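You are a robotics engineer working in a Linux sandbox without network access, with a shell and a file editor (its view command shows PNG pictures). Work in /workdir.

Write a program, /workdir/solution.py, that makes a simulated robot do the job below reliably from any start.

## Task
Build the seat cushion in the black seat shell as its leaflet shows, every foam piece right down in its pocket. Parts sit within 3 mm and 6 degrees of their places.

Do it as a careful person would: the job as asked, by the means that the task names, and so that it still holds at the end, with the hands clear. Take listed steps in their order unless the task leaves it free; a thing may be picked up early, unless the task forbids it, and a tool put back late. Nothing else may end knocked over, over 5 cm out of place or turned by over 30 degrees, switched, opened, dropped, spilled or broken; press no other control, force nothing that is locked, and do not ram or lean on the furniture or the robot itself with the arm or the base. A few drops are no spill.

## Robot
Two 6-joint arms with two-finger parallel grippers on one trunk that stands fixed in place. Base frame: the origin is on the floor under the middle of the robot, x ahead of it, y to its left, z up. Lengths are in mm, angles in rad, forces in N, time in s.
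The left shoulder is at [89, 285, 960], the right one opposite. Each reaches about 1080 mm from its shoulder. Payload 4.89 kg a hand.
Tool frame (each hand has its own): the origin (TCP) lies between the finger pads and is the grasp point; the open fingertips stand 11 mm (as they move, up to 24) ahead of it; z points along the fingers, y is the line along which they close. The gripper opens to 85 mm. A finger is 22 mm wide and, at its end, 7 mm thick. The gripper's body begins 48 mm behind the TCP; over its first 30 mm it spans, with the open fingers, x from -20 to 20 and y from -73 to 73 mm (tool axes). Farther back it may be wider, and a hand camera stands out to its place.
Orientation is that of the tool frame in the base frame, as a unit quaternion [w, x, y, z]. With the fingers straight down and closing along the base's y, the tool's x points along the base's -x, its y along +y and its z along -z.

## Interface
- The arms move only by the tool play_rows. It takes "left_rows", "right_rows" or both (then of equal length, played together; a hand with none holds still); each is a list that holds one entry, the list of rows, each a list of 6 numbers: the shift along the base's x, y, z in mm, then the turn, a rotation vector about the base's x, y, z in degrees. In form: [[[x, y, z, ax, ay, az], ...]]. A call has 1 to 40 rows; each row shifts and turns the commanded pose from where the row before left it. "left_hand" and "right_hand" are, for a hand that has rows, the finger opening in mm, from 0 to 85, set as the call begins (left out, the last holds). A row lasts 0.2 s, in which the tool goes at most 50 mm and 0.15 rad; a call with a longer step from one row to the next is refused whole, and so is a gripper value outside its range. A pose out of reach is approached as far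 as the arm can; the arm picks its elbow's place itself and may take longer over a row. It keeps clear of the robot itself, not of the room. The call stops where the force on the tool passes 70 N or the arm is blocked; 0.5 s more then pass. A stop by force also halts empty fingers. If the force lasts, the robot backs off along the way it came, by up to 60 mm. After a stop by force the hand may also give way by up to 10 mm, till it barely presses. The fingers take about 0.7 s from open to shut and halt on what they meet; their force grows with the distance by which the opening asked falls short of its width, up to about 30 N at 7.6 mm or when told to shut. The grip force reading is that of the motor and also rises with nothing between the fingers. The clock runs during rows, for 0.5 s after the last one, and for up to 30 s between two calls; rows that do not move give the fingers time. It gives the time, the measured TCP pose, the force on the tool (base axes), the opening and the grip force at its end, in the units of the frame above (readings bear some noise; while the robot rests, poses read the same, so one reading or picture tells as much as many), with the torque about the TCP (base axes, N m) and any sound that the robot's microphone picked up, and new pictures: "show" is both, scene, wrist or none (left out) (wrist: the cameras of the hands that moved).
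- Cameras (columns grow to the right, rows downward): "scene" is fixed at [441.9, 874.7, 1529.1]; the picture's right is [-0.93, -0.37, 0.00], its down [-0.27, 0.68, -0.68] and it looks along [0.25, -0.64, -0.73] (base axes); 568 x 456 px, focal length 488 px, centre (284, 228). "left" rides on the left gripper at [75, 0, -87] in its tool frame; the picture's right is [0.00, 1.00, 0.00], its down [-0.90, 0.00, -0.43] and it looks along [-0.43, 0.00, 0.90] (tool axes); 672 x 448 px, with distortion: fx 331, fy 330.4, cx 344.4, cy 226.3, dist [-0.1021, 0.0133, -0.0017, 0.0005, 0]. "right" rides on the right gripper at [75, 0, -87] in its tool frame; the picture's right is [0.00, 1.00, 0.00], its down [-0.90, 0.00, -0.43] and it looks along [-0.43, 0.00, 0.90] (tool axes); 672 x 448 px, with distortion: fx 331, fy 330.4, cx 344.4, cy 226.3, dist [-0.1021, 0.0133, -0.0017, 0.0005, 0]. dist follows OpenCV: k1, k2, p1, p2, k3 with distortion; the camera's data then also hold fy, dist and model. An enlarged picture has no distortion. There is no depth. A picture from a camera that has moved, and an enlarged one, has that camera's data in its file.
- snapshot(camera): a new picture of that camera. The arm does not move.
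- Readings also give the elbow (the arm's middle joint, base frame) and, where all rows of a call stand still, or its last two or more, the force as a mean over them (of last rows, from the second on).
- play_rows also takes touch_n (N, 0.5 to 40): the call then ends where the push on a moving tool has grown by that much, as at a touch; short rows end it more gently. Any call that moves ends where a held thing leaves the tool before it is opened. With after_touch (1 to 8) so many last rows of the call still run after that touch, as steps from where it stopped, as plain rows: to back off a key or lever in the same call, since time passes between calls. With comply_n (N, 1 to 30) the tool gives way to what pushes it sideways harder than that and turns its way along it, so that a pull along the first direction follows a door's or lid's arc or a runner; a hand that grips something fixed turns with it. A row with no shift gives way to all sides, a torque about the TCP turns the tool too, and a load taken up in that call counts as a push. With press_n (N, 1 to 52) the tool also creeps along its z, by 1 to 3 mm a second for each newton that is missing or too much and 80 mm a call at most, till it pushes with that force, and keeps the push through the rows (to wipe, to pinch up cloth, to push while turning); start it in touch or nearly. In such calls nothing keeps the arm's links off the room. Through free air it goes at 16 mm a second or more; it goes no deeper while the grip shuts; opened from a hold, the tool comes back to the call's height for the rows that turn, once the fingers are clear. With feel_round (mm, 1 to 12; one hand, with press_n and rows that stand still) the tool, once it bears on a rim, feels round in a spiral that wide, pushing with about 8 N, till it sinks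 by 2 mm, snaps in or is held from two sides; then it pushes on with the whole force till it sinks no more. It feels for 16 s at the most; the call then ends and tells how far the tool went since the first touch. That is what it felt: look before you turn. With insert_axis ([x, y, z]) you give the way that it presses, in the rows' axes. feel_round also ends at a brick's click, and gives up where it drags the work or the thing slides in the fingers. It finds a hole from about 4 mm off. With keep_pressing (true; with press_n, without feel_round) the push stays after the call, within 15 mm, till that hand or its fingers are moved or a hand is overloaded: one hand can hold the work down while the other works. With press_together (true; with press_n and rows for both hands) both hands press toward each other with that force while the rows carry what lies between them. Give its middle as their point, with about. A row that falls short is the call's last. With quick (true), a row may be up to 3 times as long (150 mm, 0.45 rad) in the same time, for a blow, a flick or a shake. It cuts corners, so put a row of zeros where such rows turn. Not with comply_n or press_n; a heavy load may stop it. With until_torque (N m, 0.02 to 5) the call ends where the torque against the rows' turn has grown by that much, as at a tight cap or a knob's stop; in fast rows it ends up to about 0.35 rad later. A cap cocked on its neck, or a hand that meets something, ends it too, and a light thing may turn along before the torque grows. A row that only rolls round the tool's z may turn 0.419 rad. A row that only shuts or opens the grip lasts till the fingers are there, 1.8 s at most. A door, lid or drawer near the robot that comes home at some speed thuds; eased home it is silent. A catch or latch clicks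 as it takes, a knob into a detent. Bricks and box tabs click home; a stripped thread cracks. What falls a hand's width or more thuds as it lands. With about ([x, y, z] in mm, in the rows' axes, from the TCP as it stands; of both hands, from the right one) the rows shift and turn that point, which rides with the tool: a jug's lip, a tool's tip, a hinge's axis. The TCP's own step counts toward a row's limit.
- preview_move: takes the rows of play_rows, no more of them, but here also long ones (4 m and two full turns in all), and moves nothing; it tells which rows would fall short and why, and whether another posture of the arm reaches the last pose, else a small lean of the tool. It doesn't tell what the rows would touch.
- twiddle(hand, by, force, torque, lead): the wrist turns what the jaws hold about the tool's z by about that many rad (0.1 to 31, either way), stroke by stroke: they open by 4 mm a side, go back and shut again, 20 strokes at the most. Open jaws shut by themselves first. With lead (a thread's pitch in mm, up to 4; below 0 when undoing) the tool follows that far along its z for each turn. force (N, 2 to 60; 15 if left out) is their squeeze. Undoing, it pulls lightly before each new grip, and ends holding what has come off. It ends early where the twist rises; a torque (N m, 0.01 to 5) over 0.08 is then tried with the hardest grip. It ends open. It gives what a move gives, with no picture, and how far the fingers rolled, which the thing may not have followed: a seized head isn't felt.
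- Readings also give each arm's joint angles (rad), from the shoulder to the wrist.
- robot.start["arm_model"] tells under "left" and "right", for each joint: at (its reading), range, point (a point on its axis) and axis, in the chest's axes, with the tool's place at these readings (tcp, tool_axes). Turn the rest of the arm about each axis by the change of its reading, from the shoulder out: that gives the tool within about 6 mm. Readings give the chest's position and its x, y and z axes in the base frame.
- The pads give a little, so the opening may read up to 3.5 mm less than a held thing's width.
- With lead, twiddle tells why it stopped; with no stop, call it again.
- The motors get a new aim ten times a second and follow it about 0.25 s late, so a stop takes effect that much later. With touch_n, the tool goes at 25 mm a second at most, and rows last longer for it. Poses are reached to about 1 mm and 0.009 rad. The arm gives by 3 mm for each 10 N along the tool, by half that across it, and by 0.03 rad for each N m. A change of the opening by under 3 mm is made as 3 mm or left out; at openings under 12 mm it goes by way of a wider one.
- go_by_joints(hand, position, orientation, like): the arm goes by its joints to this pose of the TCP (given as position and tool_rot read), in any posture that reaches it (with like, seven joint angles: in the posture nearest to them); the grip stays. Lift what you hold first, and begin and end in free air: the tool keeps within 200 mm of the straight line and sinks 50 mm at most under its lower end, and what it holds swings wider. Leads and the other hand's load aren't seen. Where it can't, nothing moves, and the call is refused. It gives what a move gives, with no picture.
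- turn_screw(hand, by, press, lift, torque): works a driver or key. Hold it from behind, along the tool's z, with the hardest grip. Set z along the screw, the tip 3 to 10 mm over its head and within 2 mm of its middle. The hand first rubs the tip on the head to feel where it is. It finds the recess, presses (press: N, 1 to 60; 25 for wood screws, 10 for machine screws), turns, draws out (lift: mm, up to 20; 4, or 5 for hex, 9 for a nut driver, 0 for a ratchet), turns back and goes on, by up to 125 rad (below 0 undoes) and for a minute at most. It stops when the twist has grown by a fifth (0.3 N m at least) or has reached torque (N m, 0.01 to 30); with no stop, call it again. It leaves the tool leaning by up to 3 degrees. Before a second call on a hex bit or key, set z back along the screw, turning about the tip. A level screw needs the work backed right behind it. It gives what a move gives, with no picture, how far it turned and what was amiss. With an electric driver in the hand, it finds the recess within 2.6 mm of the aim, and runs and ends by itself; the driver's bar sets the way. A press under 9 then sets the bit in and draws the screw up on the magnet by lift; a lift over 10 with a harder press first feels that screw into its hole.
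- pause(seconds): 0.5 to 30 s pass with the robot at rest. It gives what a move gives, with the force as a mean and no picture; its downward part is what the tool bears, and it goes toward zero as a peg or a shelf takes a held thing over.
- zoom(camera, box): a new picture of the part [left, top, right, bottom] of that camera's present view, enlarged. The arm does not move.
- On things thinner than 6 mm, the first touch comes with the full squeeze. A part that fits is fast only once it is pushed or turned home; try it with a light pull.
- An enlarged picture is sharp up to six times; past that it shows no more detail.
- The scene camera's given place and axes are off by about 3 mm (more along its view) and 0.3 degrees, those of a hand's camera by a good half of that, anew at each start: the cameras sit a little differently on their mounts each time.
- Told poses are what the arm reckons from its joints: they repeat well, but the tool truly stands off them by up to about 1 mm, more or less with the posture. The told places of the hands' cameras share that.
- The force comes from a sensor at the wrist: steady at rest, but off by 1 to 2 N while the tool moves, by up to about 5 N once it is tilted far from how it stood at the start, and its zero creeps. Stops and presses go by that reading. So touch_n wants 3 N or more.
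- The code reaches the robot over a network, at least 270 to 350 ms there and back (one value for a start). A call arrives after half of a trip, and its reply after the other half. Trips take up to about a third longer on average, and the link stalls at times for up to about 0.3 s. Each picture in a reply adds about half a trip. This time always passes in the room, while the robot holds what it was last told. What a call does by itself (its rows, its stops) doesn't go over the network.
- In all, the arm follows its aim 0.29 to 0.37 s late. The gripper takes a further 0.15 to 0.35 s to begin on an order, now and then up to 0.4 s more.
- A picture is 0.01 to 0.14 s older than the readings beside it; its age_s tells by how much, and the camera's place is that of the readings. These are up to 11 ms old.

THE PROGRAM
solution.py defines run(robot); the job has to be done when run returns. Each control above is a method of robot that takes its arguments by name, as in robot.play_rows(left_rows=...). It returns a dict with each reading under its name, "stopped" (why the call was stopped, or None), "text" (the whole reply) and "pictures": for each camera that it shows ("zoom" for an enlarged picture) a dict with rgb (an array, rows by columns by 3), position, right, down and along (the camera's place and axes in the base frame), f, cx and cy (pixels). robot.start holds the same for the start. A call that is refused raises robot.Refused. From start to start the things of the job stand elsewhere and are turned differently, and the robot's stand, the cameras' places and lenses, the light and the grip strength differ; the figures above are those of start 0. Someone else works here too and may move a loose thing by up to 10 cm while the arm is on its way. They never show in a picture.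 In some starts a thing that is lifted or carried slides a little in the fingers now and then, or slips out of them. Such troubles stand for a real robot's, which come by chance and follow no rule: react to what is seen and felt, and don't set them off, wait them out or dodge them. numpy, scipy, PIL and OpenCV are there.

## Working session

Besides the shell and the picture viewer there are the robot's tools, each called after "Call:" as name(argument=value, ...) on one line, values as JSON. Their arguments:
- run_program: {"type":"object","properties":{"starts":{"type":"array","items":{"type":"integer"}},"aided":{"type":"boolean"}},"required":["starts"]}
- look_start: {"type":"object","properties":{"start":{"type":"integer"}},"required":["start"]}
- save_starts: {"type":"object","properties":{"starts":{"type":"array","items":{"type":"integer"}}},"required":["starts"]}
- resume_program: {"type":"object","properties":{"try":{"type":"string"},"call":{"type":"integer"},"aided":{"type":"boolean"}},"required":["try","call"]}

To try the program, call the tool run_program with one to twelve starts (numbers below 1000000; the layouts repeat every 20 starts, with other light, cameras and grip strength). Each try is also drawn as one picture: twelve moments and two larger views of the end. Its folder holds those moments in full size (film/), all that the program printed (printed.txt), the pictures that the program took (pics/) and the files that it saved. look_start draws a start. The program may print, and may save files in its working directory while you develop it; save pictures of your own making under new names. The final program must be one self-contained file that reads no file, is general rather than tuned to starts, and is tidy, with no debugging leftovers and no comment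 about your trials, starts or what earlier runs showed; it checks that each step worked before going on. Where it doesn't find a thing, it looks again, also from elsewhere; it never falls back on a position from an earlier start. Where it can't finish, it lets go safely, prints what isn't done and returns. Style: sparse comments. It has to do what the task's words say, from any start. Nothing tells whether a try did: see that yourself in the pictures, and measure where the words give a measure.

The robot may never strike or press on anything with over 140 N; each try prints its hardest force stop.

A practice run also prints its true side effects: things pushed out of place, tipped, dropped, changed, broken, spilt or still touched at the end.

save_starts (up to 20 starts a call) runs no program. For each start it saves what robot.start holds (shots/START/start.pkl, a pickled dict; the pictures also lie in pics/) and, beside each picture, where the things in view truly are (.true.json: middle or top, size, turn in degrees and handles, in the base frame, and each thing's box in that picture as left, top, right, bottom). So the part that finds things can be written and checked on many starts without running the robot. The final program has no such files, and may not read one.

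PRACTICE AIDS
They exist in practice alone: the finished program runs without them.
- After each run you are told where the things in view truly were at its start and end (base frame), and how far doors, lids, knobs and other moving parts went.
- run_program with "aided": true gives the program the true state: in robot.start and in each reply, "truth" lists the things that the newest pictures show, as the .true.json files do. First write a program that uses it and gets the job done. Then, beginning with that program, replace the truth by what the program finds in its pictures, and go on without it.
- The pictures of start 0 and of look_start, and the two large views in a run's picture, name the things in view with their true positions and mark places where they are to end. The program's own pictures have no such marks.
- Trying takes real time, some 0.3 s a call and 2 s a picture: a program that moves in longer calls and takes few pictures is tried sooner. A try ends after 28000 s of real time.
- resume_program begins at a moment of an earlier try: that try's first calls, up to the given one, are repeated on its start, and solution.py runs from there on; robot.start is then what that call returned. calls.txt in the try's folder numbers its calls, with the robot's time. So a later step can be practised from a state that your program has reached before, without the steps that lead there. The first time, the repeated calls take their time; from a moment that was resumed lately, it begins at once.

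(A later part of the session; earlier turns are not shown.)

```bash
cd /workdir && cat src/g_plan.py
```

```text
MOVE_COST = 16.0
PAD = np.array([(x, 0, -back) for x in np.linspace(-9, 9, 5) for back in range(2, 37, 4)])
TOOL_SHIFTS = np.array([(x, 0, z) for x in range(-48, 49, 6) for z in range(-60, 31, 6)], float)


@dataclass
class Load:
    kind: Body
    grip: np.ndarray   # the part's pose in the tool frame
    width: float

    def __post_init__(self):
        self.first_grip = self.grip


@dataclass
class Release:
    """A way to let a part go on the bench, given round the origin."""
    cost: float
    moves: int
    aim: np.ndarray
    rest: np.ndarray


@dataclass
class Hold:
    cost: float
    moves: int
    aim: np.ndarray
    load: Load


@dataclass
class Plan:
    """One part taken by one hand to its pocket or, where that can't be done at once, to the bench."""
    cost: float
    part: Part
    hand: str
    start: np.ndarray
    aim: np.ndarray
    direct: bool


def ways_round(kind, T):
    return [T @ pose(yaw=k * 360 / kind.turns) for k in range(kind.turns)]


def grip_aim(kind, T, tilt):
    return tool(apply(T, [0, 0, kind.grip + 0.15 * abs(tilt)]), yaw_of(T), tilt)


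def aim_cost(bench, hand, aim, width, ample, but=None):
    """How awkward it is to come down to this aim with the fingers so far open."""
    joints, obstacles = wrist_joints(hand, aim), bench.obstacles(but)
    if joints is None or not reaches(hand, raised(aim, 110)):
        return np.inf
    if joints[:, 2].min() < bench.level + 95 or clearance(joints, obstacles, 65) < 65:
        return np.inf
    points = apply(frame(aim), skin(gripper(width)))
    # What stands beside the bench isn't known, so the arm stays high there.
    for low, margin in ((points[points[:, 2] < bench.level + 175], 125), (joints[joints[:, 2] < bench.level + 225], 75)):
        if (bench.beyond(low) > margin).any():
            return np.inf
    room = clearance(points, obstacles)
    if room < 0.5:
        return np.inf
    failures = sum(h == hand and (np.abs(a - aim) < (20, 20, 10, 25, 15)).all() for h, a in bench.failed)
    return (aim[3] / 100) ** 2 + abs(aim[4]) / 20 + 0.4 * max(0.0, ample - room) + 2.5 * failures


def best_end(bench, hand, kind, grip, T, but=None):
    """(cost, pose) of the handiest way round to set a part that is held so into the pocket at T."""
    return min(((aim_cost(bench, hand, aim_of(end @ inverse(grip)), kind.thickness + RELEASE, 3, but), end)
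                for end in ways_round(kind, T)), key=lambda option: option[0])


def lowest(boxes, T):
    return min(apply(T, box.corners(box.radius))[:, 2].min() - box.radius for box in boxes)


def on_origin(load, tilt):
    """The aim at which the held part touches the level plane through the origin, its middle over that."""
    T = frame(tool((0, 0, 0), 0, tilt)) @ load.grip
    return tool((*-apply(T, load.kind.middle)[:2], -lowest(load.kind.boxes, T)), 0, tilt)


def releases(load):
    found = []
    for up, moves, play in rests(load.kind):
        x, y, z = load.grip[:3, :3] @ up
        true = np.degrees(np.arctan2(-x, -z))
        for share in (0, 0.5, 1) if play and abs(true) > 30 else (0,):
            tilt = true - np.sign(true) * share * play
            if abs(y) < 0.2 and TILTS[0] <= tilt <= TILTS[-1]:
                aim = on_origin(load, tilt)
                if lowest(gripper(load.width), frame(aim)) > 4:
                    cost = MOVE_COST * moves + abs(tilt) / 20 + 1.5 * share ** 2
                    found.append(Release(cost, moves, aim, frame(on_origin(load, true)) @ load.grip))
    return sorted(found, key=lambda release: release.cost)


def firm_shifts(kind, box, grip, width, F, level):
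    """A few (pad share, shift of the tool from F) at which the pads lie on the box and nothing else touches."""
    pads = apply(inverse(grip), TOOL_SHIFTS[:, None] + PAD + [0, 0, fingertip(width)])
    share = (box.distance(pads) < -0.4 * box.radius).mean(1)
    usable = (share >= 0.25) & (TOOL_SHIFTS @ F[2, :3] + lowest(gripper(width), F) > level + 2.5)
    share, shifts = share[usable], TOOL_SHIFTS[usable]
    points = apply(grip, skin(kind.boxes)) - shifts[:, None] - [0, 0, 3]
    free = np.min([part.distance(points).min(1) for part in gripper(width + 5)], axis=0) > 0.3
    chosen = []
    for k in np.argsort(0.002 * np.linalg.norm(shifts, axis=1) - share):
        if free[k] and all(np.linalg.norm(F[:3, :3] @ (shifts[k] - s) / [25, 25, 7]) > 1 for _, s in chosen):
            chosen.append((share[k], shifts[k]))
    return chosen[:4]


def holds(kind, T, level):
    """Ways to take a part however it lies, those first that leave it most nearly standing."""
    found = []
    for box, axis, sign in itertools.product(kind.boxes, range(3), (1, -1)):
        across, width, middle = sign * T[:3, axis], box.size[axis], apply(T, box.middle)
        if abs(across[2]) > 0.6 or not 20 < width < 83 or (axis == 2 and kind is not GUIDE):
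            continue
        yaw, askew = np.degrees([np.arctan2(-across[0], across[1]), np.arcsin(across[2])])
        # The squeeze turns the part square to the fingers.
        squared = pose(middle, yaw, roll=-askew) @ inverse(pose(middle, yaw)) @ T
        for tilt in TILTS:
            F = frame(tool(middle, yaw, tilt))
            for share, shift in firm_shifts(kind, box, inverse(F) @ squared, width, F, level):
                aim = tool(apply(F, shift), yaw, tilt)
                load = Load(kind, inverse(frame(aim)) @ squared, width)
                for release in releases(load)[:1]:
                    cost = release.cost + 3 * (1 - share) + abs(askew) / 10 + (box is kind.boxes[0])
                    found.append(Hold(cost, release.moves, aim, load))
    return sorted(found, key=lambda hold: hold.cost)


def best_spot(bench, hand, load, near, place=None, but=None):
    """(cost, aim, part) to set the held part on the bench, as upright as can be and handy for its next move."""
    kind, opening = load.kind, min(load.width + OPENING, 85)
    straight = inverse(frame(grip_aim(kind, np.eye(4), 0)))
    finishers = [h for h in HANDS
                 if place is None or best_end(bench, h, kind, straight, bench.shell @ place, but)[0] < np.inf]
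    spots = bench.free_spots(kind)
    best = (np.inf, None, None)
    for release in releases(load):
        if release.cost >= best[0]:
            break
        nexts = [h for h in holds(kind, release.rest, 0) if h.moves < release.moves] if release.moves else []

        def handy(spot, yaw):
            if not release.moves:
                return any(reaches(h, tool(spot + [40, 0, 150])) for h in finishers)
            return any(aim_cost(bench, h, placed(n.aim, spot, yaw), min(n.load.width + OPENING, 85), 0, but) < np.inf
                       for n in nexts[:24] for h in HANDS)

        options = [(release.cost + 0.03 * k + np.hypot(*(spot - near)[:2]) / 500, spot, yaw)
                   for k, spot in enumerate(spots) for yaw in range(-150, 151, 30)]
        for cost, spot, yaw in sorted(options, key=lambda option: option[0] + (option[2] / 100) ** 2):
            if cost + (yaw / 100) ** 2 + abs(release.aim[4]) / 20 >= best[0]:
                break
            aim = placed(release.aim, spot, yaw)
            cost += aim_cost(bench, hand, aim, opening, 8, but)
            if cost < best[0] and handy(spot, yaw):
                best = (cost, aim, Part(kind, pose(spot, yaw) @ release.rest, 300, release.moves > 0))
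    return best


def make_plan(bench, kind, place, tools):
    """The cheapest way to get a part of this kind to that place; tools are the hands' present aims."""
    grips = []
    for part, hand in itertools.product([p for p in bench.loose if p.kind is kind and p.sure and not p.stray], HANDS):
        for start, tilt in itertools.product(ways_round(kind, part.T), (0, 10, 20, 30)):
            aim = grip_aim(kind, start, tilt)
            cost = aim_cost(bench, hand, aim, kind.thickness + OPENING, 7, part)
            cost += np.linalg.norm(aim[:2] - tools[hand][:2]) / 300 + abs(aim[3] - tools[hand][3]) / 300
            if cost < np.inf:
                grips.append((cost + part.seen_from / 600, part, hand, start, aim))
    grips.sort(key=lambda g: g[0])
    plans = []
    for cost, part, hand, start, aim in grips:
        if aim[4] == 0:
            cost += best_end(bench, hand, kind, inverse(frame(aim)) @ start, bench.shell @ place, part)[0]
            if cost < np.inf:
                plans.append(Plan(cost, part, hand, start, aim, True))
    if plans:
        return min(plans, key=lambda plan: plan.cost)
    for cost, part, hand, start, aim in grips:
        load = Load(kind, inverse(frame(aim)) @ start, kind.thickness)
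        cost += best_spot(bench, hand, load, part.T[:3, 3], place, part)[0]
        if cost < np.inf:
            return Plan(cost, part, hand, start, aim, False)
    return None


def plan_rescue(bench, part, in_use):
    """(hand, hold, opening) to take a stray part, or None."""
    options = []
    ways = holds(part.kind, part.T, bench.level) + holds(part.kind, part.T, bench.level + RIM)
    for hold, hand in itertools.product(ways, HANDS):
        if aim_cost(bench, hand, hold.aim, hold.load.width, 0, part) < np.inf:
            for extra in (30, 18, 10):
                opening = min(hold.load.width + extra, 85)
                cost = hold.cost + aim_cost(bench, hand, hold.aim, opening, 6, part) + (30 - extra) / 15
                options.append((cost + 0.5 * (hand != in_use), hand, hold, opening))
    for cost, hand, hold, opening in sorted(options, key=lambda option: option[0])[:60]:
        if cost < np.inf and best_spot(bench, hand, hold.load, part.T[:3, 3], but=part)[0] < MOVE_COST * (hold.moves + 1):
            return hand, hold, opening
    return None


def route(bench, hand, start, end, floor, riding):
    """Aims that lead up to floor, across within reach and round the leaflet to end."""
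    first = at_height(start, max(start[2], floor))
    options = []
    for back in range(0, 301, 50):
        limit = max(first[0], end[0]) - back
        way = [first] + [np.array([limit, *a[1:]]) for a in (first, end) if a[0] > limit] + [end]
        stations = [a for pair in zip(way, way[1:]) for a in np.linspace(*pair, 12)]
        room = [clearance(apply(frame(a), riding), bench.stand()) for a in stations]
        tight = min(room) < min(25, room[0] - 2, room[-1] - 2)
        short = reaches(hand, first) and reaches(hand, end) and not all(reaches(hand, a) for a in stations)
        options.append((-min(room) if tight else -np.inf, short, back, way))
        if not (tight or short):
            break
    way = min(options)[3]
    return way if first[2] > start[2] + 1 else way[1:]
```

```bash
cd /workdir && cat src/h_job.py; cat devhead.py ev.py
```

```text
# Places round the shell from which the bench is searched.
NEAR_RING = ((-70, 240), (130, 240), (130, 0), (130, -240), (-70, -240), (-130, 0))
WIDE_RING = ((-130, 130), (30, 380), (220, 330), (30, 130), (30, -130), (220, -330), (30, -400), (-130, -130))


class Unfinished(Exception):
    """The job can't go on."""


class Dropped(Exception):
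    """The part has left the fingers."""


class Builder:
    def __init__(self, robot):
        self.robot = robot
        self.hands = {name: Hand(robot, name) for name in HANDS}
        self.hand = self.hands["left"]
        self.bench = None
        self.load = None

    # Moving and looking

    def held(self):
        return self.hand.T @ self.load.grip

    def move(self, *aims, **options):
        """Moves the hand in use; returns why it stopped short, if it did."""
        stopped = self.hand.go(*aims, **options)
        if stopped: log("   stopped:", stopped, self.hand.aim, self.hand.width, self.hand.force)  #dev
        if self.load and self.hand.width < 0.55 * self.load.width:
            raise Dropped
        return stopped

    def travel(self, aim, width=None, look=True):
        """Goes over everything on the bench to the aim or, if that is low, to above it."""
        hand, top = self.hand, self.bench.top()
        floor, riding, step = top + TRAVEL, skin(gripper(85)), 45
        if self.load:
            carried = apply(self.load.grip, skin(self.load.kind.boxes))
            hang = min((carried @ frame(a)[2, :3]).min() for a in np.linspace(hand.aim, aim, 5))
            floor, riding = max(floor, top + CARRY - hang), np.vstack([riding, carried])
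            step = 30 if self.load.kind.turns == 4 else 20
        elif hand.aim[2] < floor - 15:
            self.move(at_height(hand.aim, floor), step=20)
        aim = at_height(aim, max(aim[2], floor))
        for _ in range(2):
            before = hand.aim
            way = route(self.bench, hand.name, before, aim, floor, riding)
            if not self.move(*way, width=width, step=step, look=look):
                return True
            if hand.reply["stopped"] or np.linalg.norm(hand.force) > 12:
                back = (before - hand.aim)[:3] * [1, 1, 0]
                self.move(hand.aim + [*back * min(1, 40 / (np.linalg.norm(back) + 1)), 0, 0], step=10)
                self.move(raised(hand.aim, 60), step=15)
                break
        return False

    def park(self):
        side = 1 if self.hand.name == "left" else -1
        self.travel(tool((470 + side * 50, side * 560, self.bench.level + 330)), look=False)

    def use(self, name):
        if self.hand.name != name:
            self.park()
            self.hand = self.hands[name]

    def view(self):
        view = self.hand.view()
        record(self, view)  #dev
        return view

    def observe(self):
        view = self.view()
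        if self.load:
            view.hide([(self.load.kind.boxes, self.held())], 8)
        self.bench.notice(view)
        return view

    def looks(self, spot, offsets):
        """Yields the view from each (x, y, z, yaw) off the spot, or from as near there as a hand safely gets."""
        bench = self.bench
        for *offset, yaw in offsets:
            names = sorted(HANDS, key=lambda name: name != self.hand.name)[:1 if self.load else 2]
            wish = tool(spot + offset, yaw)
            for aim, name in itertools.product(np.linspace(wish, [*bench.shell[:2, 3] - [60, 0], *wish[2:]], 9), names):
                if reaches(name, aim) and (bench.beyond(aim) < 100 or aim[2] > bench.level + 250) \
                        and clearance(apply(frame(aim), skin(gripper(85))), bench.stand()) > 25:
                    self.use(name)
                    self.travel(aim, width=None if self.load else 85)
                    yield self.observe()
                    break

    # Finding the things

    def first_views(self):
        """The start's pictures, then more from the height at which the hands start."""
        views = [View(self.robot.start["pictures"]["scene"])] + [h.view() for h in self.hands.values()]
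        yield views
        height = max(h.aim[2] for h in self.hands.values())
        for name, x, y in (("right", 480, -400), ("left", 480, 150), ("left", 650, 150), ("left", 600, 450)):
            self.hands[name].go(tool((x, y, height)), look=True)
            views.append(self.hands[name].view())
            yield views

    def find_work(self):
        for views in self.first_views():
            shell, score = find_shell(views, range(620, 861, 30))
            leaflet = find_leaflet(views, shell) if score > 0.7 else None
            log("shell", vec(shell), score, None if leaflet is None else vec(leaflet))  #dev
            if leaflet is not None:
                break
        if score <= 0.7:
            raise Unfinished("the seat shell wasn't found")
        self.bench = Bench(shell, leaflet)
        self.hand = self.hands["right"]
        self.use("left")
        for offset in ((-20, 0, 230), (0, 60, 260), (-60, -60, 260)):
            self.travel(tool(shell[:3, 3] + offset))
            view = self.view()
            result = fit([view], SHELL, shell, (20, 20, 20, 0.2, 0.2, 6), reaches=(20, 14, 9, 5, 3, 2, 1.5))
            log("close", vec(result.T), result.share, result.count)  #dev
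            if result.share > 0.68:
                break
        else:
            raise Unfinished("the seat shell wasn't found")
        shell = pose(result.T[:3, 3], yaw_of(result.T))
        shell[2, 3] = self.feel_level(shell)
        self.hand.wood = view.wood
        self.hand.saw_too_high(result.T[2, 3] - shell[2, 3])
        view.eye[2] -= self.hand.mount_error
        self.bench = Bench(shell, find_leaflet(views + [view], shell))
        self.bench.notice(view)

    def feel_level(self, shell):
        """The bench's height, from a light touch on the floor of an empty pocket."""
        pocket = shell @ STEPS[1][1][1]
        aim = tool(pocket[:3, 3] + fingertip(0) * UP, wrap(yaw_of(shell), 90))
        self.travel(aim, width=0, look=False)
        self.move(raised(aim, 30), step=20)
        touched = self.move(raised(aim, -10), step=2, touch=4)
        off = self.hand.T[2, 3] - aim[2]
        log("level", shell[2, 3], shell[2, 3] + off, self.hand.force)  #dev
        self.move(raised(aim, 40), step=10)
        return shell[2, 3] + (off if touched and abs(off) < 9 else 0)

    def survey(self, ring, done):
        views = []
        for view in self.looks(self.bench.shell[:3, 3], [(x, y, 260, 0) for x, y in ring]):
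            views.append(view)
            if done():
                break
        log("loose", [(p.kind.colour, p.T[:2, 3].round().tolist(), round(p.seen_from)) for p in self.bench.loose], [k.name for k in self.bench.missing()])  #dev
        return views

    def examine(self, kind, spot):
        """Looks from several sides for a part that has fallen or lies askew at about that spot."""
        bench = self.bench
        log("!examine", kind.colour, spot[:3])  #dev
        spot, before = np.array([*spot[:2], bench.level]), list(bench.loose)
        views = list(self.looks(spot, ((10, 120, 200, 0), (60, 0, 200, 0), (10, -120, 200, 0), (-60, 0, 200, 0))))
        if views:
            self.sight_shell(views[-1])
        bench.loose = [p for p in bench.loose if p in before or p.kind is not kind or gap(p.T, pose(spot)) > 130]
        for kind in [kind] + [k for k in bench.missing() if k is not kind] if views else ():
            evidence = [unexplained(view, kind, bench.parts(), bench.shell) for view in views]
            for seed in itertools.islice(filter(bench.may_hold_a_part, likely_spots(views, evidence, spot, 200)), 2):
                T = find_lying(views, evidence, kind, seed, alike(kind, bench.parts()))
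                if T is not None and bench.stands_free(kind, T):
                    bench.enter(kind, T)
                elif T is not None:
                    bench.loose.append(Part(kind, T, 300, stray=True))
                if T is not None and kind not in bench.missing():
                    break

    def search(self, kind):
        """Looks all over the bench for a part of this kind, standing or not; returns whether it found one."""
        bench = self.bench

        def found():
            return any(part.kind is kind and part.sure for part in bench.loose)

        views = self.survey(NEAR_RING + WIDE_RING, found)
        if not found():
            bench.loose = [part for part in bench.loose if part.sure]
            evidence = [unexplained(view, kind, bench.parts(), bench.shell) for view in views]
            spots = likely_spots(views, evidence, bench.shell[:3, 3], 600)
            for spot in itertools.islice(filter(bench.may_hold_a_part, spots), 4):
                self.examine(kind, spot)
                if found():
                    break
        return found()

    def sight_shell(self, view, least=0.68):
        """The shell's pose in this picture, if it is about where it was."""
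        bench = self.bench
        hidden = bench.lying_about() + ([(self.load.kind.boxes, self.held())] if self.load else [])
        result = fit([view], SHELL, bench.shell, (4, 4, 3, 0.25, 0.25, 2), hidden=hidden, riders=bench.seated)
        log("   shell", vec(inverse(bench.shell) @ result.T), round(result.share, 2), result.count, result.spread[:3])  #dev
        if result.share < least or result.count < 60 or result.spread[:3].max() > 0.7:
            return None
        bench.set_shell(result.T)
        self.hand.saw_too_high(result.T[2, 3] - bench.level)
        return result.T

    def refind_shell(self):
        bench, views = self.bench, []
        offsets = ((-30, 0, 290, 0), (-30, 130, 290, 0), (-30, -130, 290, 0), (80, 0, 290, 0))
        for view in self.looks(bench.shell[:3, 3], offsets):
            views.append(view)
            for guess in (bench.shell, find_shell(views, [bench.level])[0]):
                result = fit(views, SHELL, guess, (10, 10, 3, 0.2, 0.2, 5), reaches=(12, 8, 5, 3, 2, 1.5),
                             hidden=bench.lying_about(), riders=bench.seated)
                log("refind", vec(guess), vec(result.T), result.share, result.count)  #dev
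                if result.share > 0.68 and result.count > 100:
                    bench.set_shell(result.T)
                    return
        raise Unfinished("the seat shell is no longer to be seen")

    def sight_load(self, view):
        """Finds how the part now sits in the fingers; returns whether that worked."""
        kind, home = self.load.kind, self.hand.T @ self.load.first_grip
        options = dict(reaches=(5, 3, 2, 1.5), squash=min(1.0, self.hand.width / kind.thickness), home=home)
        results = [fit([view], kind, guess, (1.5, 1.5, 6, 0.5, 0.6, 1.5), **options)
                   for guess in (self.held(), home, shifted(home, -7 * UP), shifted(home, -14 * UP))]
        result = max(results, key=lambda r: r.share * r.count)
        log("   load", vec(inverse(home) @ result.T), round(result.share, 2), result.count, "w", self.hand.width)  #dev
        if result.share > 0.55:
            self.load.grip = inverse(self.hand.T) @ result.T
        return result.share > 0.55

    def in_pocket(self, view, shell, kind, place):
        """Whether the picture shows the part right down in its pocket."""
        others = [(k.boxes, shell @ p) for k, p in self.bench.seated if p is not place]
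        home = shell @ place
        nearer = [(b, T) for b, T in others if b is kind.boxes or gap(T, pose(view.eye)) < gap(home, pose(view.eye))]
        result = fit([view], sunk(kind), home, (1.5, 1.5, 3, 3, 3, 2), reaches=(5, 3, 2, 1.5), hidden=nearer)
        good = result.share > 0.7 and result.count > 30 and sits(kind, home, result.T)
        log("   seat", kind.colour, vec(inverse(home) @ result.T), round(result.share, 2), result.count, good)  #dev
        return good

    def confirm(self, kind, place, *at_hand):
        """Looks at a filled pocket, if need be from more sides; a part that isn't right down becomes a stray."""
        bench = self.bench
        spot = apply(bench.shell @ place, [0, 0, kind.height])
        for view in itertools.chain(at_hand, self.looks(spot, [(0, 0, 100, yaw) for yaw in (-50, 50)])):
            shell = self.sight_shell(view)
            if shell is not None and self.in_pocket(view, shell, kind, place):
                return True
        bench.seated = [seat for seat in bench.seated if seat[1] is not place]
        self.refind_shell()
        self.examine(kind, apply(bench.shell, place[:3, 3]))
        return False

    # Handling one part

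    def plan(self, kind, place):
        return make_plan(self.bench, kind, place, {name: hand.aim for name, hand in self.hands.items()})

    def approach(self, plan, place):
        """Goes over the planned part and looks at it; returns the plan for what is there, if it is near."""
        part, kind = plan.part, plan.part.kind
        self.use(plan.hand)
        if not self.travel(raised(plan.aim, HOVER), width=kind.thickness + OPENING):
            self.bench.failed.append((plan.hand, plan.aim))
            return None
        part.seen_from = np.inf
        self.observe()
        if part.seen_from == np.inf and part in self.bench.loose:
            self.look_again(part)
        fresh = self.plan(kind, place)
        if fresh and fresh.part is part and fresh.hand == plan.hand \
                and np.abs(fresh.aim - plan.aim)[[0, 1, 3, 4]].max() < 12:
            return fresh
        return None

    def look_again(self, part):
        self.bench.loose.remove(part)
        self.examine(part.kind, apply(part.T, part.kind.middle))

    def shut(self, part, load, opening):
        """Shuts the fingers; returns whether the part is between them."""
        self.move(width=0, still=5)
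        self.move(still=1)
        log("   shut", self.hand.width, self.hand.reply[self.hand.name + "_gripper_force"])  #dev
        if 0.55 * load.width < self.hand.width < load.width + 3:
            self.bench.lift(part)
            self.load = load
        else:
            self.move(width=opening, still=5)
        return self.load is not None

    def pick(self, plan):
        """Takes the standing part under the hand; returns whether it is in the fingers."""
        hand, part, kind, aim = self.hand, plan.part, plan.part.kind, plan.aim
        self.move(raised(aim, kind.height - kind.grip + 45), step=15)
        if not self.move(aim, step=5, touch=6, look=True):
            result = fit([self.view()], kind, plan.start, (5, 5, 3, 0, 0, 5))
            log("   low", vec(inverse(plan.start) @ result.T), round(result.share, 2), result.count)  #dev
            if result.share > 0.55 and gap(result.T, plan.start) < 8:
                centred = grip_aim(kind, result.T, aim[4])
                centred[2:4] = aim[2], aim[3] + wrap(centred[3] - aim[3])
                self.move(hand.toward(centred), step=3, still=1)
                x, _, z = apply(inverse(hand.T), result.T[:3, 3])
                load = Load(kind, pose((x, 0, z), pitch=aim[4] - 180), kind.thickness)
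                if self.shut(part, load, kind.thickness + OPENING):
                    return True
        self.move(raised(hand.aim, HOVER), step=20, look=True)
        self.observe()
        if part in self.bench.loose and gap(part.T, plan.start) < 8:
            self.bench.failed.append((hand.name, aim))
            self.look_again(part)
        return False

    def rescue(self, part):
        """Takes a stray part to a free place on the bench, standing or a move nearer to that."""
        bench, kind = self.bench, part.kind
        way = plan_rescue(bench, part, self.hand.name)
        log("!rescue", kind.colour, "lean", lean_of(part.T), way and (way[0], way[1].aim, way[1].moves, way[1].load.width, way[2]))  #dev
        if way is None:
            return self.look_again(part)
        name, hold, opening = way
        self.use(name)
        hand, aim = self.hand, hold.aim.copy()
        bench.failed.append((name, hold.aim))
        self.travel(raised(aim, HOVER), width=opening)
        result = fit([self.view()], kind, part.T, (3, 3, 3, 1, 1, 1), hidden=alike(kind, bench.parts(part)))
        log("   hover", result.T[:3, 3] - part.T[:3, 3], result.share, result.count)  #dev
        if result.share > 0.4:
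            across = frame(aim)[:3, 1]
            aim[:3] += across * (across @ (apply(result.T, kind.middle) - apply(part.T, kind.middle)))
            if opening < hold.load.width + 6:
                # With so little room, one finger is to slide down the rounded top and not to land on the foot.
                aim[:3] -= 1.5 * part.T[:3, 2]
            if self.move(hand.toward(aim), step=4, touch=5):
                self.move(raised(hand.aim, 3), step=2)
            if hand.T[2, 3] < aim[2] + 10 and self.shut(part, hold.load, opening):
                self.move(raised(hand.aim, 30), step=5)
                return self.put_aside()
        self.move(raised(hand.aim, 40), step=10)
        self.look_again(part)

    def let_go(self, extra):
        load, self.load = self.load, None
        self.move(width=load.width + extra, still=6)
        self.move(raised(self.hand.aim, 30), step=10)
        self.move(raised(self.hand.aim, HOVER - 30), step=20, look=True)

    def set_down(self, aim, part):
        """Lowers the held part to the bench and lets it go; returns whether it got down."""
        bench, spot = self.bench, apply(part.T, part.kind.middle)
        touched = False
        if self.travel(aim):
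            self.observe()
            if clearance(apply(part.T, skin(part.kind.boxes)), bench.parts()) > 5:
                touched = self.move(raised(aim, -13), step=4, touch=4) and self.hand.reply["stopped"]
        log("   set down", self.hand.T[2, 3] - aim[2], aim, part.stray)  #dev
        if not touched or self.hand.T[2, 3] > aim[2] + 16:
            bench.failed.append((self.hand.name, aim))
            bench.mark(spot, 30, False)
            return False
        self.let_go(OPENING)
        bench.loose.append(part)
        if part.stray:
            self.look_again(part)
        else:
            self.observe()
        return True

    def put_aside(self, place=None):
        for pocket in (place, place, None, None):
            _, aim, part = best_spot(self.bench, self.hand.name, self.load, self.held()[:3, 3], pocket)
            if aim is not None and self.set_down(aim, part):
                return
        raise Unfinished("there is no room to set a part down")

    def aim_for(self, end):
        aim = aim_of(pose(end[:3, 3], yaw_of(end)) @ inverse(self.load.grip))
        aim[3] = self.hand.aim[3] + wrap(aim[3] - self.hand.aim[3])
        return aim

    def insert(self, place):
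        """Lowers the held part into its pocket and lets it go there; returns whether it went right down."""
        bench, hand, kind = self.bench, self.hand, self.load.kind
        for _ in range(3):
            cost, end = best_end(bench, hand.name, kind, self.load.grip, bench.shell @ place)
            turned = inverse(bench.shell) @ end
            if cost == np.inf or not self.travel(aim_of(end @ inverse(self.load.grip))):
                return False
            view = self.view()
            if not self.sight_load(view):
                return False
            shell = self.sight_shell(view)
            if shell is not None:
                break
            self.refind_shell()
        else:
            return False
        aim = self.aim_for(shell @ turned)
        self.move(at_height(aim, hand.aim[2] - 8))
        for nudge in ((0, 0), (0, 0), (1.8, 0), (-1.8, 0), (0, 1.8), (0, -1.8)):
            if self.move(raised(aim, RIM - FLOOR + 6), step=5, touch=6, look=True):
                self.move(raised(hand.aim, 6), step=3, look=True)
            view = self.view()
            shell = self.sight_shell(view, 0.45) if self.sight_load(view) else None
            if shell is None:
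                return False
            aim = self.aim_for(shell @ turned @ pose((*nudge, 0)))
            if hand.T[2, 3] > aim[2] + 35:
                return False
            command = hand.toward(aim)
            self.move(raised(command, RIM - FLOOR + 4), step=3, still=1)
            self.move(raised(command, -6), step=2, touch=6)
            log("   depth", aim_of(hand.T) - aim, hand.force)  #dev
            if hand.T[2, 3] < aim[2] + 4.5:
                self.let_go(RELEASE)
                return True
        return False

    # The job

    def advance(self, kind, place):
        """Does the next thing toward filling this pocket."""
        bench = self.bench
        for part in [p for p in bench.loose if p.stray]:
            if part.kind is not kind or not sits(kind, bench.shell @ place, part.T):
                return self.rescue(part)
            bench.lift(part)
            return bench.seated.append((kind, place))
        plan = self.plan(kind, place)
        log("plan", kind.name, plan and (plan.hand, plan.aim, plan.direct, round(plan.cost, 2)))  #dev
        if plan is None:
            hemmed_in = [p for p in bench.loose if p.kind is kind and p.sure]
            if hemmed_in:
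                hemmed_in[0].stray = True
            elif not (self.search(kind) or self.search(kind)):
                raise Unfinished(f"no {kind.name} was found")
            return
        plan = self.approach(plan, place)
        if plan and self.pick(plan):
            if plan.direct and self.insert(place):
                bench.seated.append((kind, place))
                self.confirm(kind, place, self.view())
            else:
                self.put_aside(place)
                if plan.direct and bench.missing():
                    self.examine(bench.missing()[0], apply(bench.shell, place[:3, 3]))

    def fill(self, kind, place):
        for _ in range(24):
            if self.bench.filled(place):
                return
            try:
                self.advance(kind, place)
            except Dropped:
                fallen, self.load = self.load.kind, None
                log("DROPPED", fallen.name, self.hand.aim)  #dev
                self.examine(fallen, self.hand.aim)
        if not self.bench.filled(place):
            raise Unfinished(f"a {kind.name} couldn't be put in its pocket")

    def check(self):
        """Looks the whole cushion over; returns whether every part is right down."""
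        bench, doubtful = self.bench, list(self.bench.seated)
        for view in self.looks(bench.shell[:3, 3], ((-20, 0, 200, 0), (-20, 0, 200, 60), (-20, 0, 200, -60))):
            shell = self.sight_shell(view)
            doubtful = [seat for seat in doubtful if shell is None or not self.in_pocket(view, shell, *seat)]
            if not doubtful:
                break
        log("!doubtful", len(doubtful))  #dev
        return all(self.confirm(*seat) for seat in doubtful)

    def build(self):
        self.find_work()
        self.survey(NEAR_RING, lambda: not self.bench.missing())
        for _ in range(4):
            for kind, place in itertools.chain(*STEPS):
                self.fill(kind, place)
            if self.check():
                return
        raise Unfinished("not every part stays in its pocket")

    def stand_clear(self):
        """Sets down what is still held and lifts the hand away."""
        with contextlib.suppress(Unfinished, Dropped):
            if self.load:
                self.put_aside()
        if self.load:
            load, self.load = self.load, None
            self.move(at_height(self.hand.aim, self.bench.level + 30), step=4, touch=4)
            self.move(width=load.width + RELEASE, still=6)
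        if self.bench:
            self.move(at_height(self.hand.aim, max(self.hand.aim[2], self.bench.level + 260)), step=25)


def run(robot):
    builder = Builder(robot)
    try:
        builder.build()
    except (Unfinished, robot.Refused) as trouble:
        empty = [kind.name for kind, place in itertools.chain(*STEPS)
                 if not (builder.bench and builder.bench.filled(place))]
        print(f"Not done: {trouble}. Not in their pockets: {', '.join(empty) or 'none known'}.")
    with contextlib.suppress(robot.Refused):
        builder.stand_clear()
import time as _time
_LOG = open('log.txt', 'w')
np.set_printoptions(precision=2, suppress=True, linewidth=200)
def log(*a): print(*a, file=_LOG, flush=True)
def vec(T): return np.r_[T[:3, 3], Rotation.from_matrix(T[:3, :3]).as_rotvec(degrees=True)]
import pickle as _pickle, sys as _sys
_REC = []
def record(self, view):
    h = self.hand
    truth = h.reply.get('truth')
    who = _sys._getframe(2).f_code.co_name
    _REC.append(dict(t=h.reply['time_s'], hand=h.name, T=h.T.copy(), width=h.width, who=who, eye=view.eye - h.mount_error * h.T[:3, 2], err=h.mount_error, truth=truth,
                     load=self.load and (self.load.kind.colour, self.load.grip.copy()),
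                     shell=self.bench and self.bench.shell.copy(), seated=self.bench and [(k.colour, p) for k, p in self.bench.seated],
                     loose=self.bench and [(p.kind.colour, p.T.copy()) for p in self.bench.loose]))
    _pickle.dump(_REC, open('rec.pkl', 'wb'))
    log('  pic', h.name, h.reply['time_s'], who, h.aim)
_log = log
def log(*a):
    _log(*[x.split(';')[0].replace('the force on the tool changed by as much as was asked', 'touch') if isinstance(x, str) else (round(float(x), 2) if isinstance(x, (float, np.floating)) else x) for x in a])
import sys,glob,re
for r in sorted(glob.glob(f'runs/{sys.argv[1]}*')):
    t=0; print('==',r); lo,hi=(float(sys.argv[2]),float(sys.argv[3])) if len(sys.argv)>3 else (0,1e9)
    for l in open(r+'/log.txt'):
        if l.startswith('  pic'): t=round(float(l.split()[2]))
        if lo<=t<=hi and (l.startswith(('DROP','refind','!FAULT','!rescue','level','   lying','   hover','!doubt')) or 'False' in l and 'seat' in l or 'stopped' in l and 'touch' not in l and 'left the tool' not in l or len(sys.argv)>4):
            print(t,re.sub(r'(\.\d)\d+',r'\1',re.sub(r'\s+',' ',l.replace('np.float64','').replace('array','')))[:170])
```

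```bash
cd /workdir && ls runs/ | tail -20; ls runs/011_start162; python ev.py 011_start162; python ev.py 011_start163; cat runs/011_start162/printed.txt
```

```text
009_start131
009_start133
009_start136
009_start139
010_start141
010_start142
010_start148
010_start154
011_start160
011_start162
011_start163
011_start165
011_start166
011_start167
011_start169
011_start171
011_start174
011_start175
011_start177
011_start178
calls.txt
film
film.png
log.txt
pics
printed.txt
rec.pkl
solution.py
== runs/011_start162
7 level 743.1 751.1 [0.1 1. 0.7] 
63 refind [574.8 158.9 751.1 0. 0. -89.8] [571.2 151.5 751.6 -0.0 -0.0 -90.1] 0.3 81 
63 refind [570. 130. 751.1 -0. -0. -90. ] [571.0 128.9 752.0 -0.0 -0.0 -90.1] 0.9 195 
127 !FAULT drop yellow 0.6 -27 
127 DROPPED yellow cell [609.7 69.8 909.8 2.0 -27.3] 
151  lying yellow [534.8 35.4 781.7] [549.0 35.0 791.6 -99. -66.1 65.9] lean 108.4 0.9 367 0.9 
151 !rescue yellow lean 108.4 ('right', ([530.6, 38.1 , 810.2, -11.4 , 30. ]), 0, 52, 82) 
164  hover [ 2.2 2.1 -11.8 ] 0.9 127 
251  lying yellow [620.8 356.2 779.3] [639.2 355.2 779.4 80.3 -80.5 -62.1] lean 105.1 0.9 361 0.9 
251 !rescue yellow lean 105.1 ('right', ([603.8, 355.6, 786.3, -0.4, 30. ]), 0, 36, 66) 
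263  hover [ 2.8 1.9 -12.7] 0.9 124 
419 !FAULT drop yellow 0.3 -30 
419 DROPPED yellow cell [667.7 234.6 908.9 1.0 -29.7] 
443  lying yellow [714.2 371.1 776.7] [735.4 362.3 778.3 -91.4 -60.4 46.5] lean 105.0 0.9 296 0.9 
443 !rescue yellow lean 105.0 None 
457  lying yellow [716.8 369.2 781.4] [ 735.5 362.3 778.0 -20.5 -103.1 -15.9] lean 104.6 0.9 339 0.9 
457 !rescue yellow lean 104.6 ('left', ([701.4, 376.5, 787.4, -22.5, -10. ]), 1, 36, 46) 
462  hover [1.4 0.5 0.1] 0.8 95 
504  lying yellow [624.1 348.1 779.3] [644.1 347.6 778.3 81.0 -79.7 -61.2 ] lean 105.3 0.9 365 0.9 
504 !rescue yellow lean 105.3 ('left', ([608.7, 347.3 , 785.1, 0.6, 30. ]), 0, 36, 66) 
510  hover [-4.7 0.5 -2.4] 0.9 126 
589 !FAULT drop blue 0.9 -32 
589 DROPPED blue cell [521.2 443.2 910.2 11.0 -7.2] 
608  lying blue [481.6 487.5 776.1] [482.2 488.0 750.2 0.2 0.1 -81.7] lean 0.2 1.0 287 0.9 
654 !FAULT drop green 0.6 0 
654 DROPPED green cell [575.2 51.7 903.3 2.7 0. ] 
798 !FAULT drop green 0.3 -58 
798 DROPPED green cell [540.5 277.6 910.3 -22.1 -58.2] 
824  lying green [593.4 384.5 779.3] [577.2 383.1 778.3 -86.1 63.1 -52.3] lean 101.2 0.9 334 0.9 
824  lying green [586.3 380.9 786.3] [576.9 384.0 776.1 68.0 88.4 75.5] lean 99.6 0.0 0 0.9 
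824 !rescue green lean 101.2 ('left', ([620.3, 396.3, 779.8, 17.1, -50. ]), 0, 36, 66) 
831  hover [ 9.6 1.8 -1.4] 0.9 68 
968  lying green [ 688.1 -304.7 760.6] [ 687.6 -341.7 729.8 -81.3 -76.4 -73.0] lean 100.4 0.3 124 -0.2 
1041  lying green [ 689.0 -303.2 761.0] [ 693.4 -320.7 716.6 -6.6 -35.3 -100.6] lean 31.4 0.3 75 -0.2 
== runs/011_start163
7 level 743.1 740.4 [0.1 0. 0.7] 
172 !FAULT drop blue 0.7 34 
172 DROPPED blue cell [820.1 99.2 898.6 -7.1 33.9] 
204  lying blue [917.5 67.5 771.7] [ 929.4 87.7 770.6 -28.1 -125.3 104.8 ] lean 100.4 0.7 227 0.9 
204  lying grey [989.9 203.7 782.7] [1021.7 210.0 839.1 99.8 -74.5 -55.9 ] lean 115.8 0.3 97 0.6 
204  lying grey [996.2 25.2 784.3] [ 976.2 79.6 818.5 99.3 -124.1 70.2] lean 131.9 0.2 97 0.6 
204 !rescue blue lean 100.4 ('right', ([914.5, 54.3, 786.8, 65.8, 30. ]), 0, 36, 66) 
212  hover [ 0.7 1.4 -1.6] 1.0 134 
297 !FAULT askew green 
318  seat green [ 0.2 0.6 1.9 0.8 -0.2 0.7] 0.3 25 False 
322  seat green [0.5 0.7 1.3 0.3 0.4 0.5] 0.2 23 False 
327  seat green [ 0.8 0.7 2.0 0.2 -1.7 -0.2] 0.3 25 False 
331 refind [728.1 160.7 740.4 0. 0. -89.9] [728.1 161.2 741.0 0.0 -0.0 -89.9] 0.8 362 
345  lying green [758.1 248.3 774.2] [764.7 248.0 754.3 -30.8 0.3 176.6] lean 19.7 0.8 273 0.9 
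345  lying grey [935.6 255.7 821.4] [ 945.7 242.8 861.1 -123.3 115.6 -10.5] lean 167.2 0.2 84 0.5 
345  lying grey [935.6 309.9 818.5] [960.7 289.2 785.1 0.2 -2.3 -87.9] lean 2.1 0.2 76 0.6 
345 !rescue green lean 19.7 ('left', ([753.2, 248.2, 792.5, -0.7, 10. ]), 0, 36, 66) 
357  hover [-0.4 0.0 0.6] 1.0 94 
470 !FAULT drop blue 0.3 39 
470 DROPPED blue cell [653.8 100.9 898.6 -19.7 39.2] 
495  lying blue [735.2 -92.2 785.3] [ 761.3 -134.3 768.7 -56.6 -90.9 -46.0] lean 102.8 0.9 264 0.9 
495  lying grey [846.0 201.1 860.2] [821.5 218.8 880.4 85.1 59.7 12.9] lean 103.6 0.5 43 0.8 
495 !rescue blue lean 102.8 ('left', ([ 758.4, -128.2, 773.2, -64.3, 0. ]), 1, 52, 82) 
502  hover [0.3 1.5 0.1] 0.8 111 
546  lying blue [655.9 -70.5 769.8] [ 667.7 -88.4 768.5 -102.3 58.4 81.7] lean 102.5 0.9 408 0.9 
546 !rescue blue lean 102.5 ('right', ([649.6, -57.3, 776.9 , -59.7, 40. ]), 0, 36, 66) 
560  hover [ 3.2 -0.7 0.5] 0.9 137 
643 !FAULT drop green 0.7 32 
643 DROPPED green cell [714.7 163.3 899.8 4.1 31.6] 
1012  lying green [ 839.3 -306.4 756.5] [ 838.8 -313.2 732.2 -26.2 27.9 166.2] lean 25.8 0.3 99 -0.5 
1099  lying green [1030.2 24.1 804.8] [1043.1 0.3 810.8 -77.4 -133.8 -76.4] lean 126.9 0.4 126 -0.3 
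1118  lying green [ 846.2 -308.9 757.7] [ 849.8 -316.7 716.9 -2.4 -33.8 -96.4] lean 29.9 0.2 71 -0.4 
Not done: no green cell was found. Not in their pockets: green cell, hip guide, hip guide, knee pommel.
```

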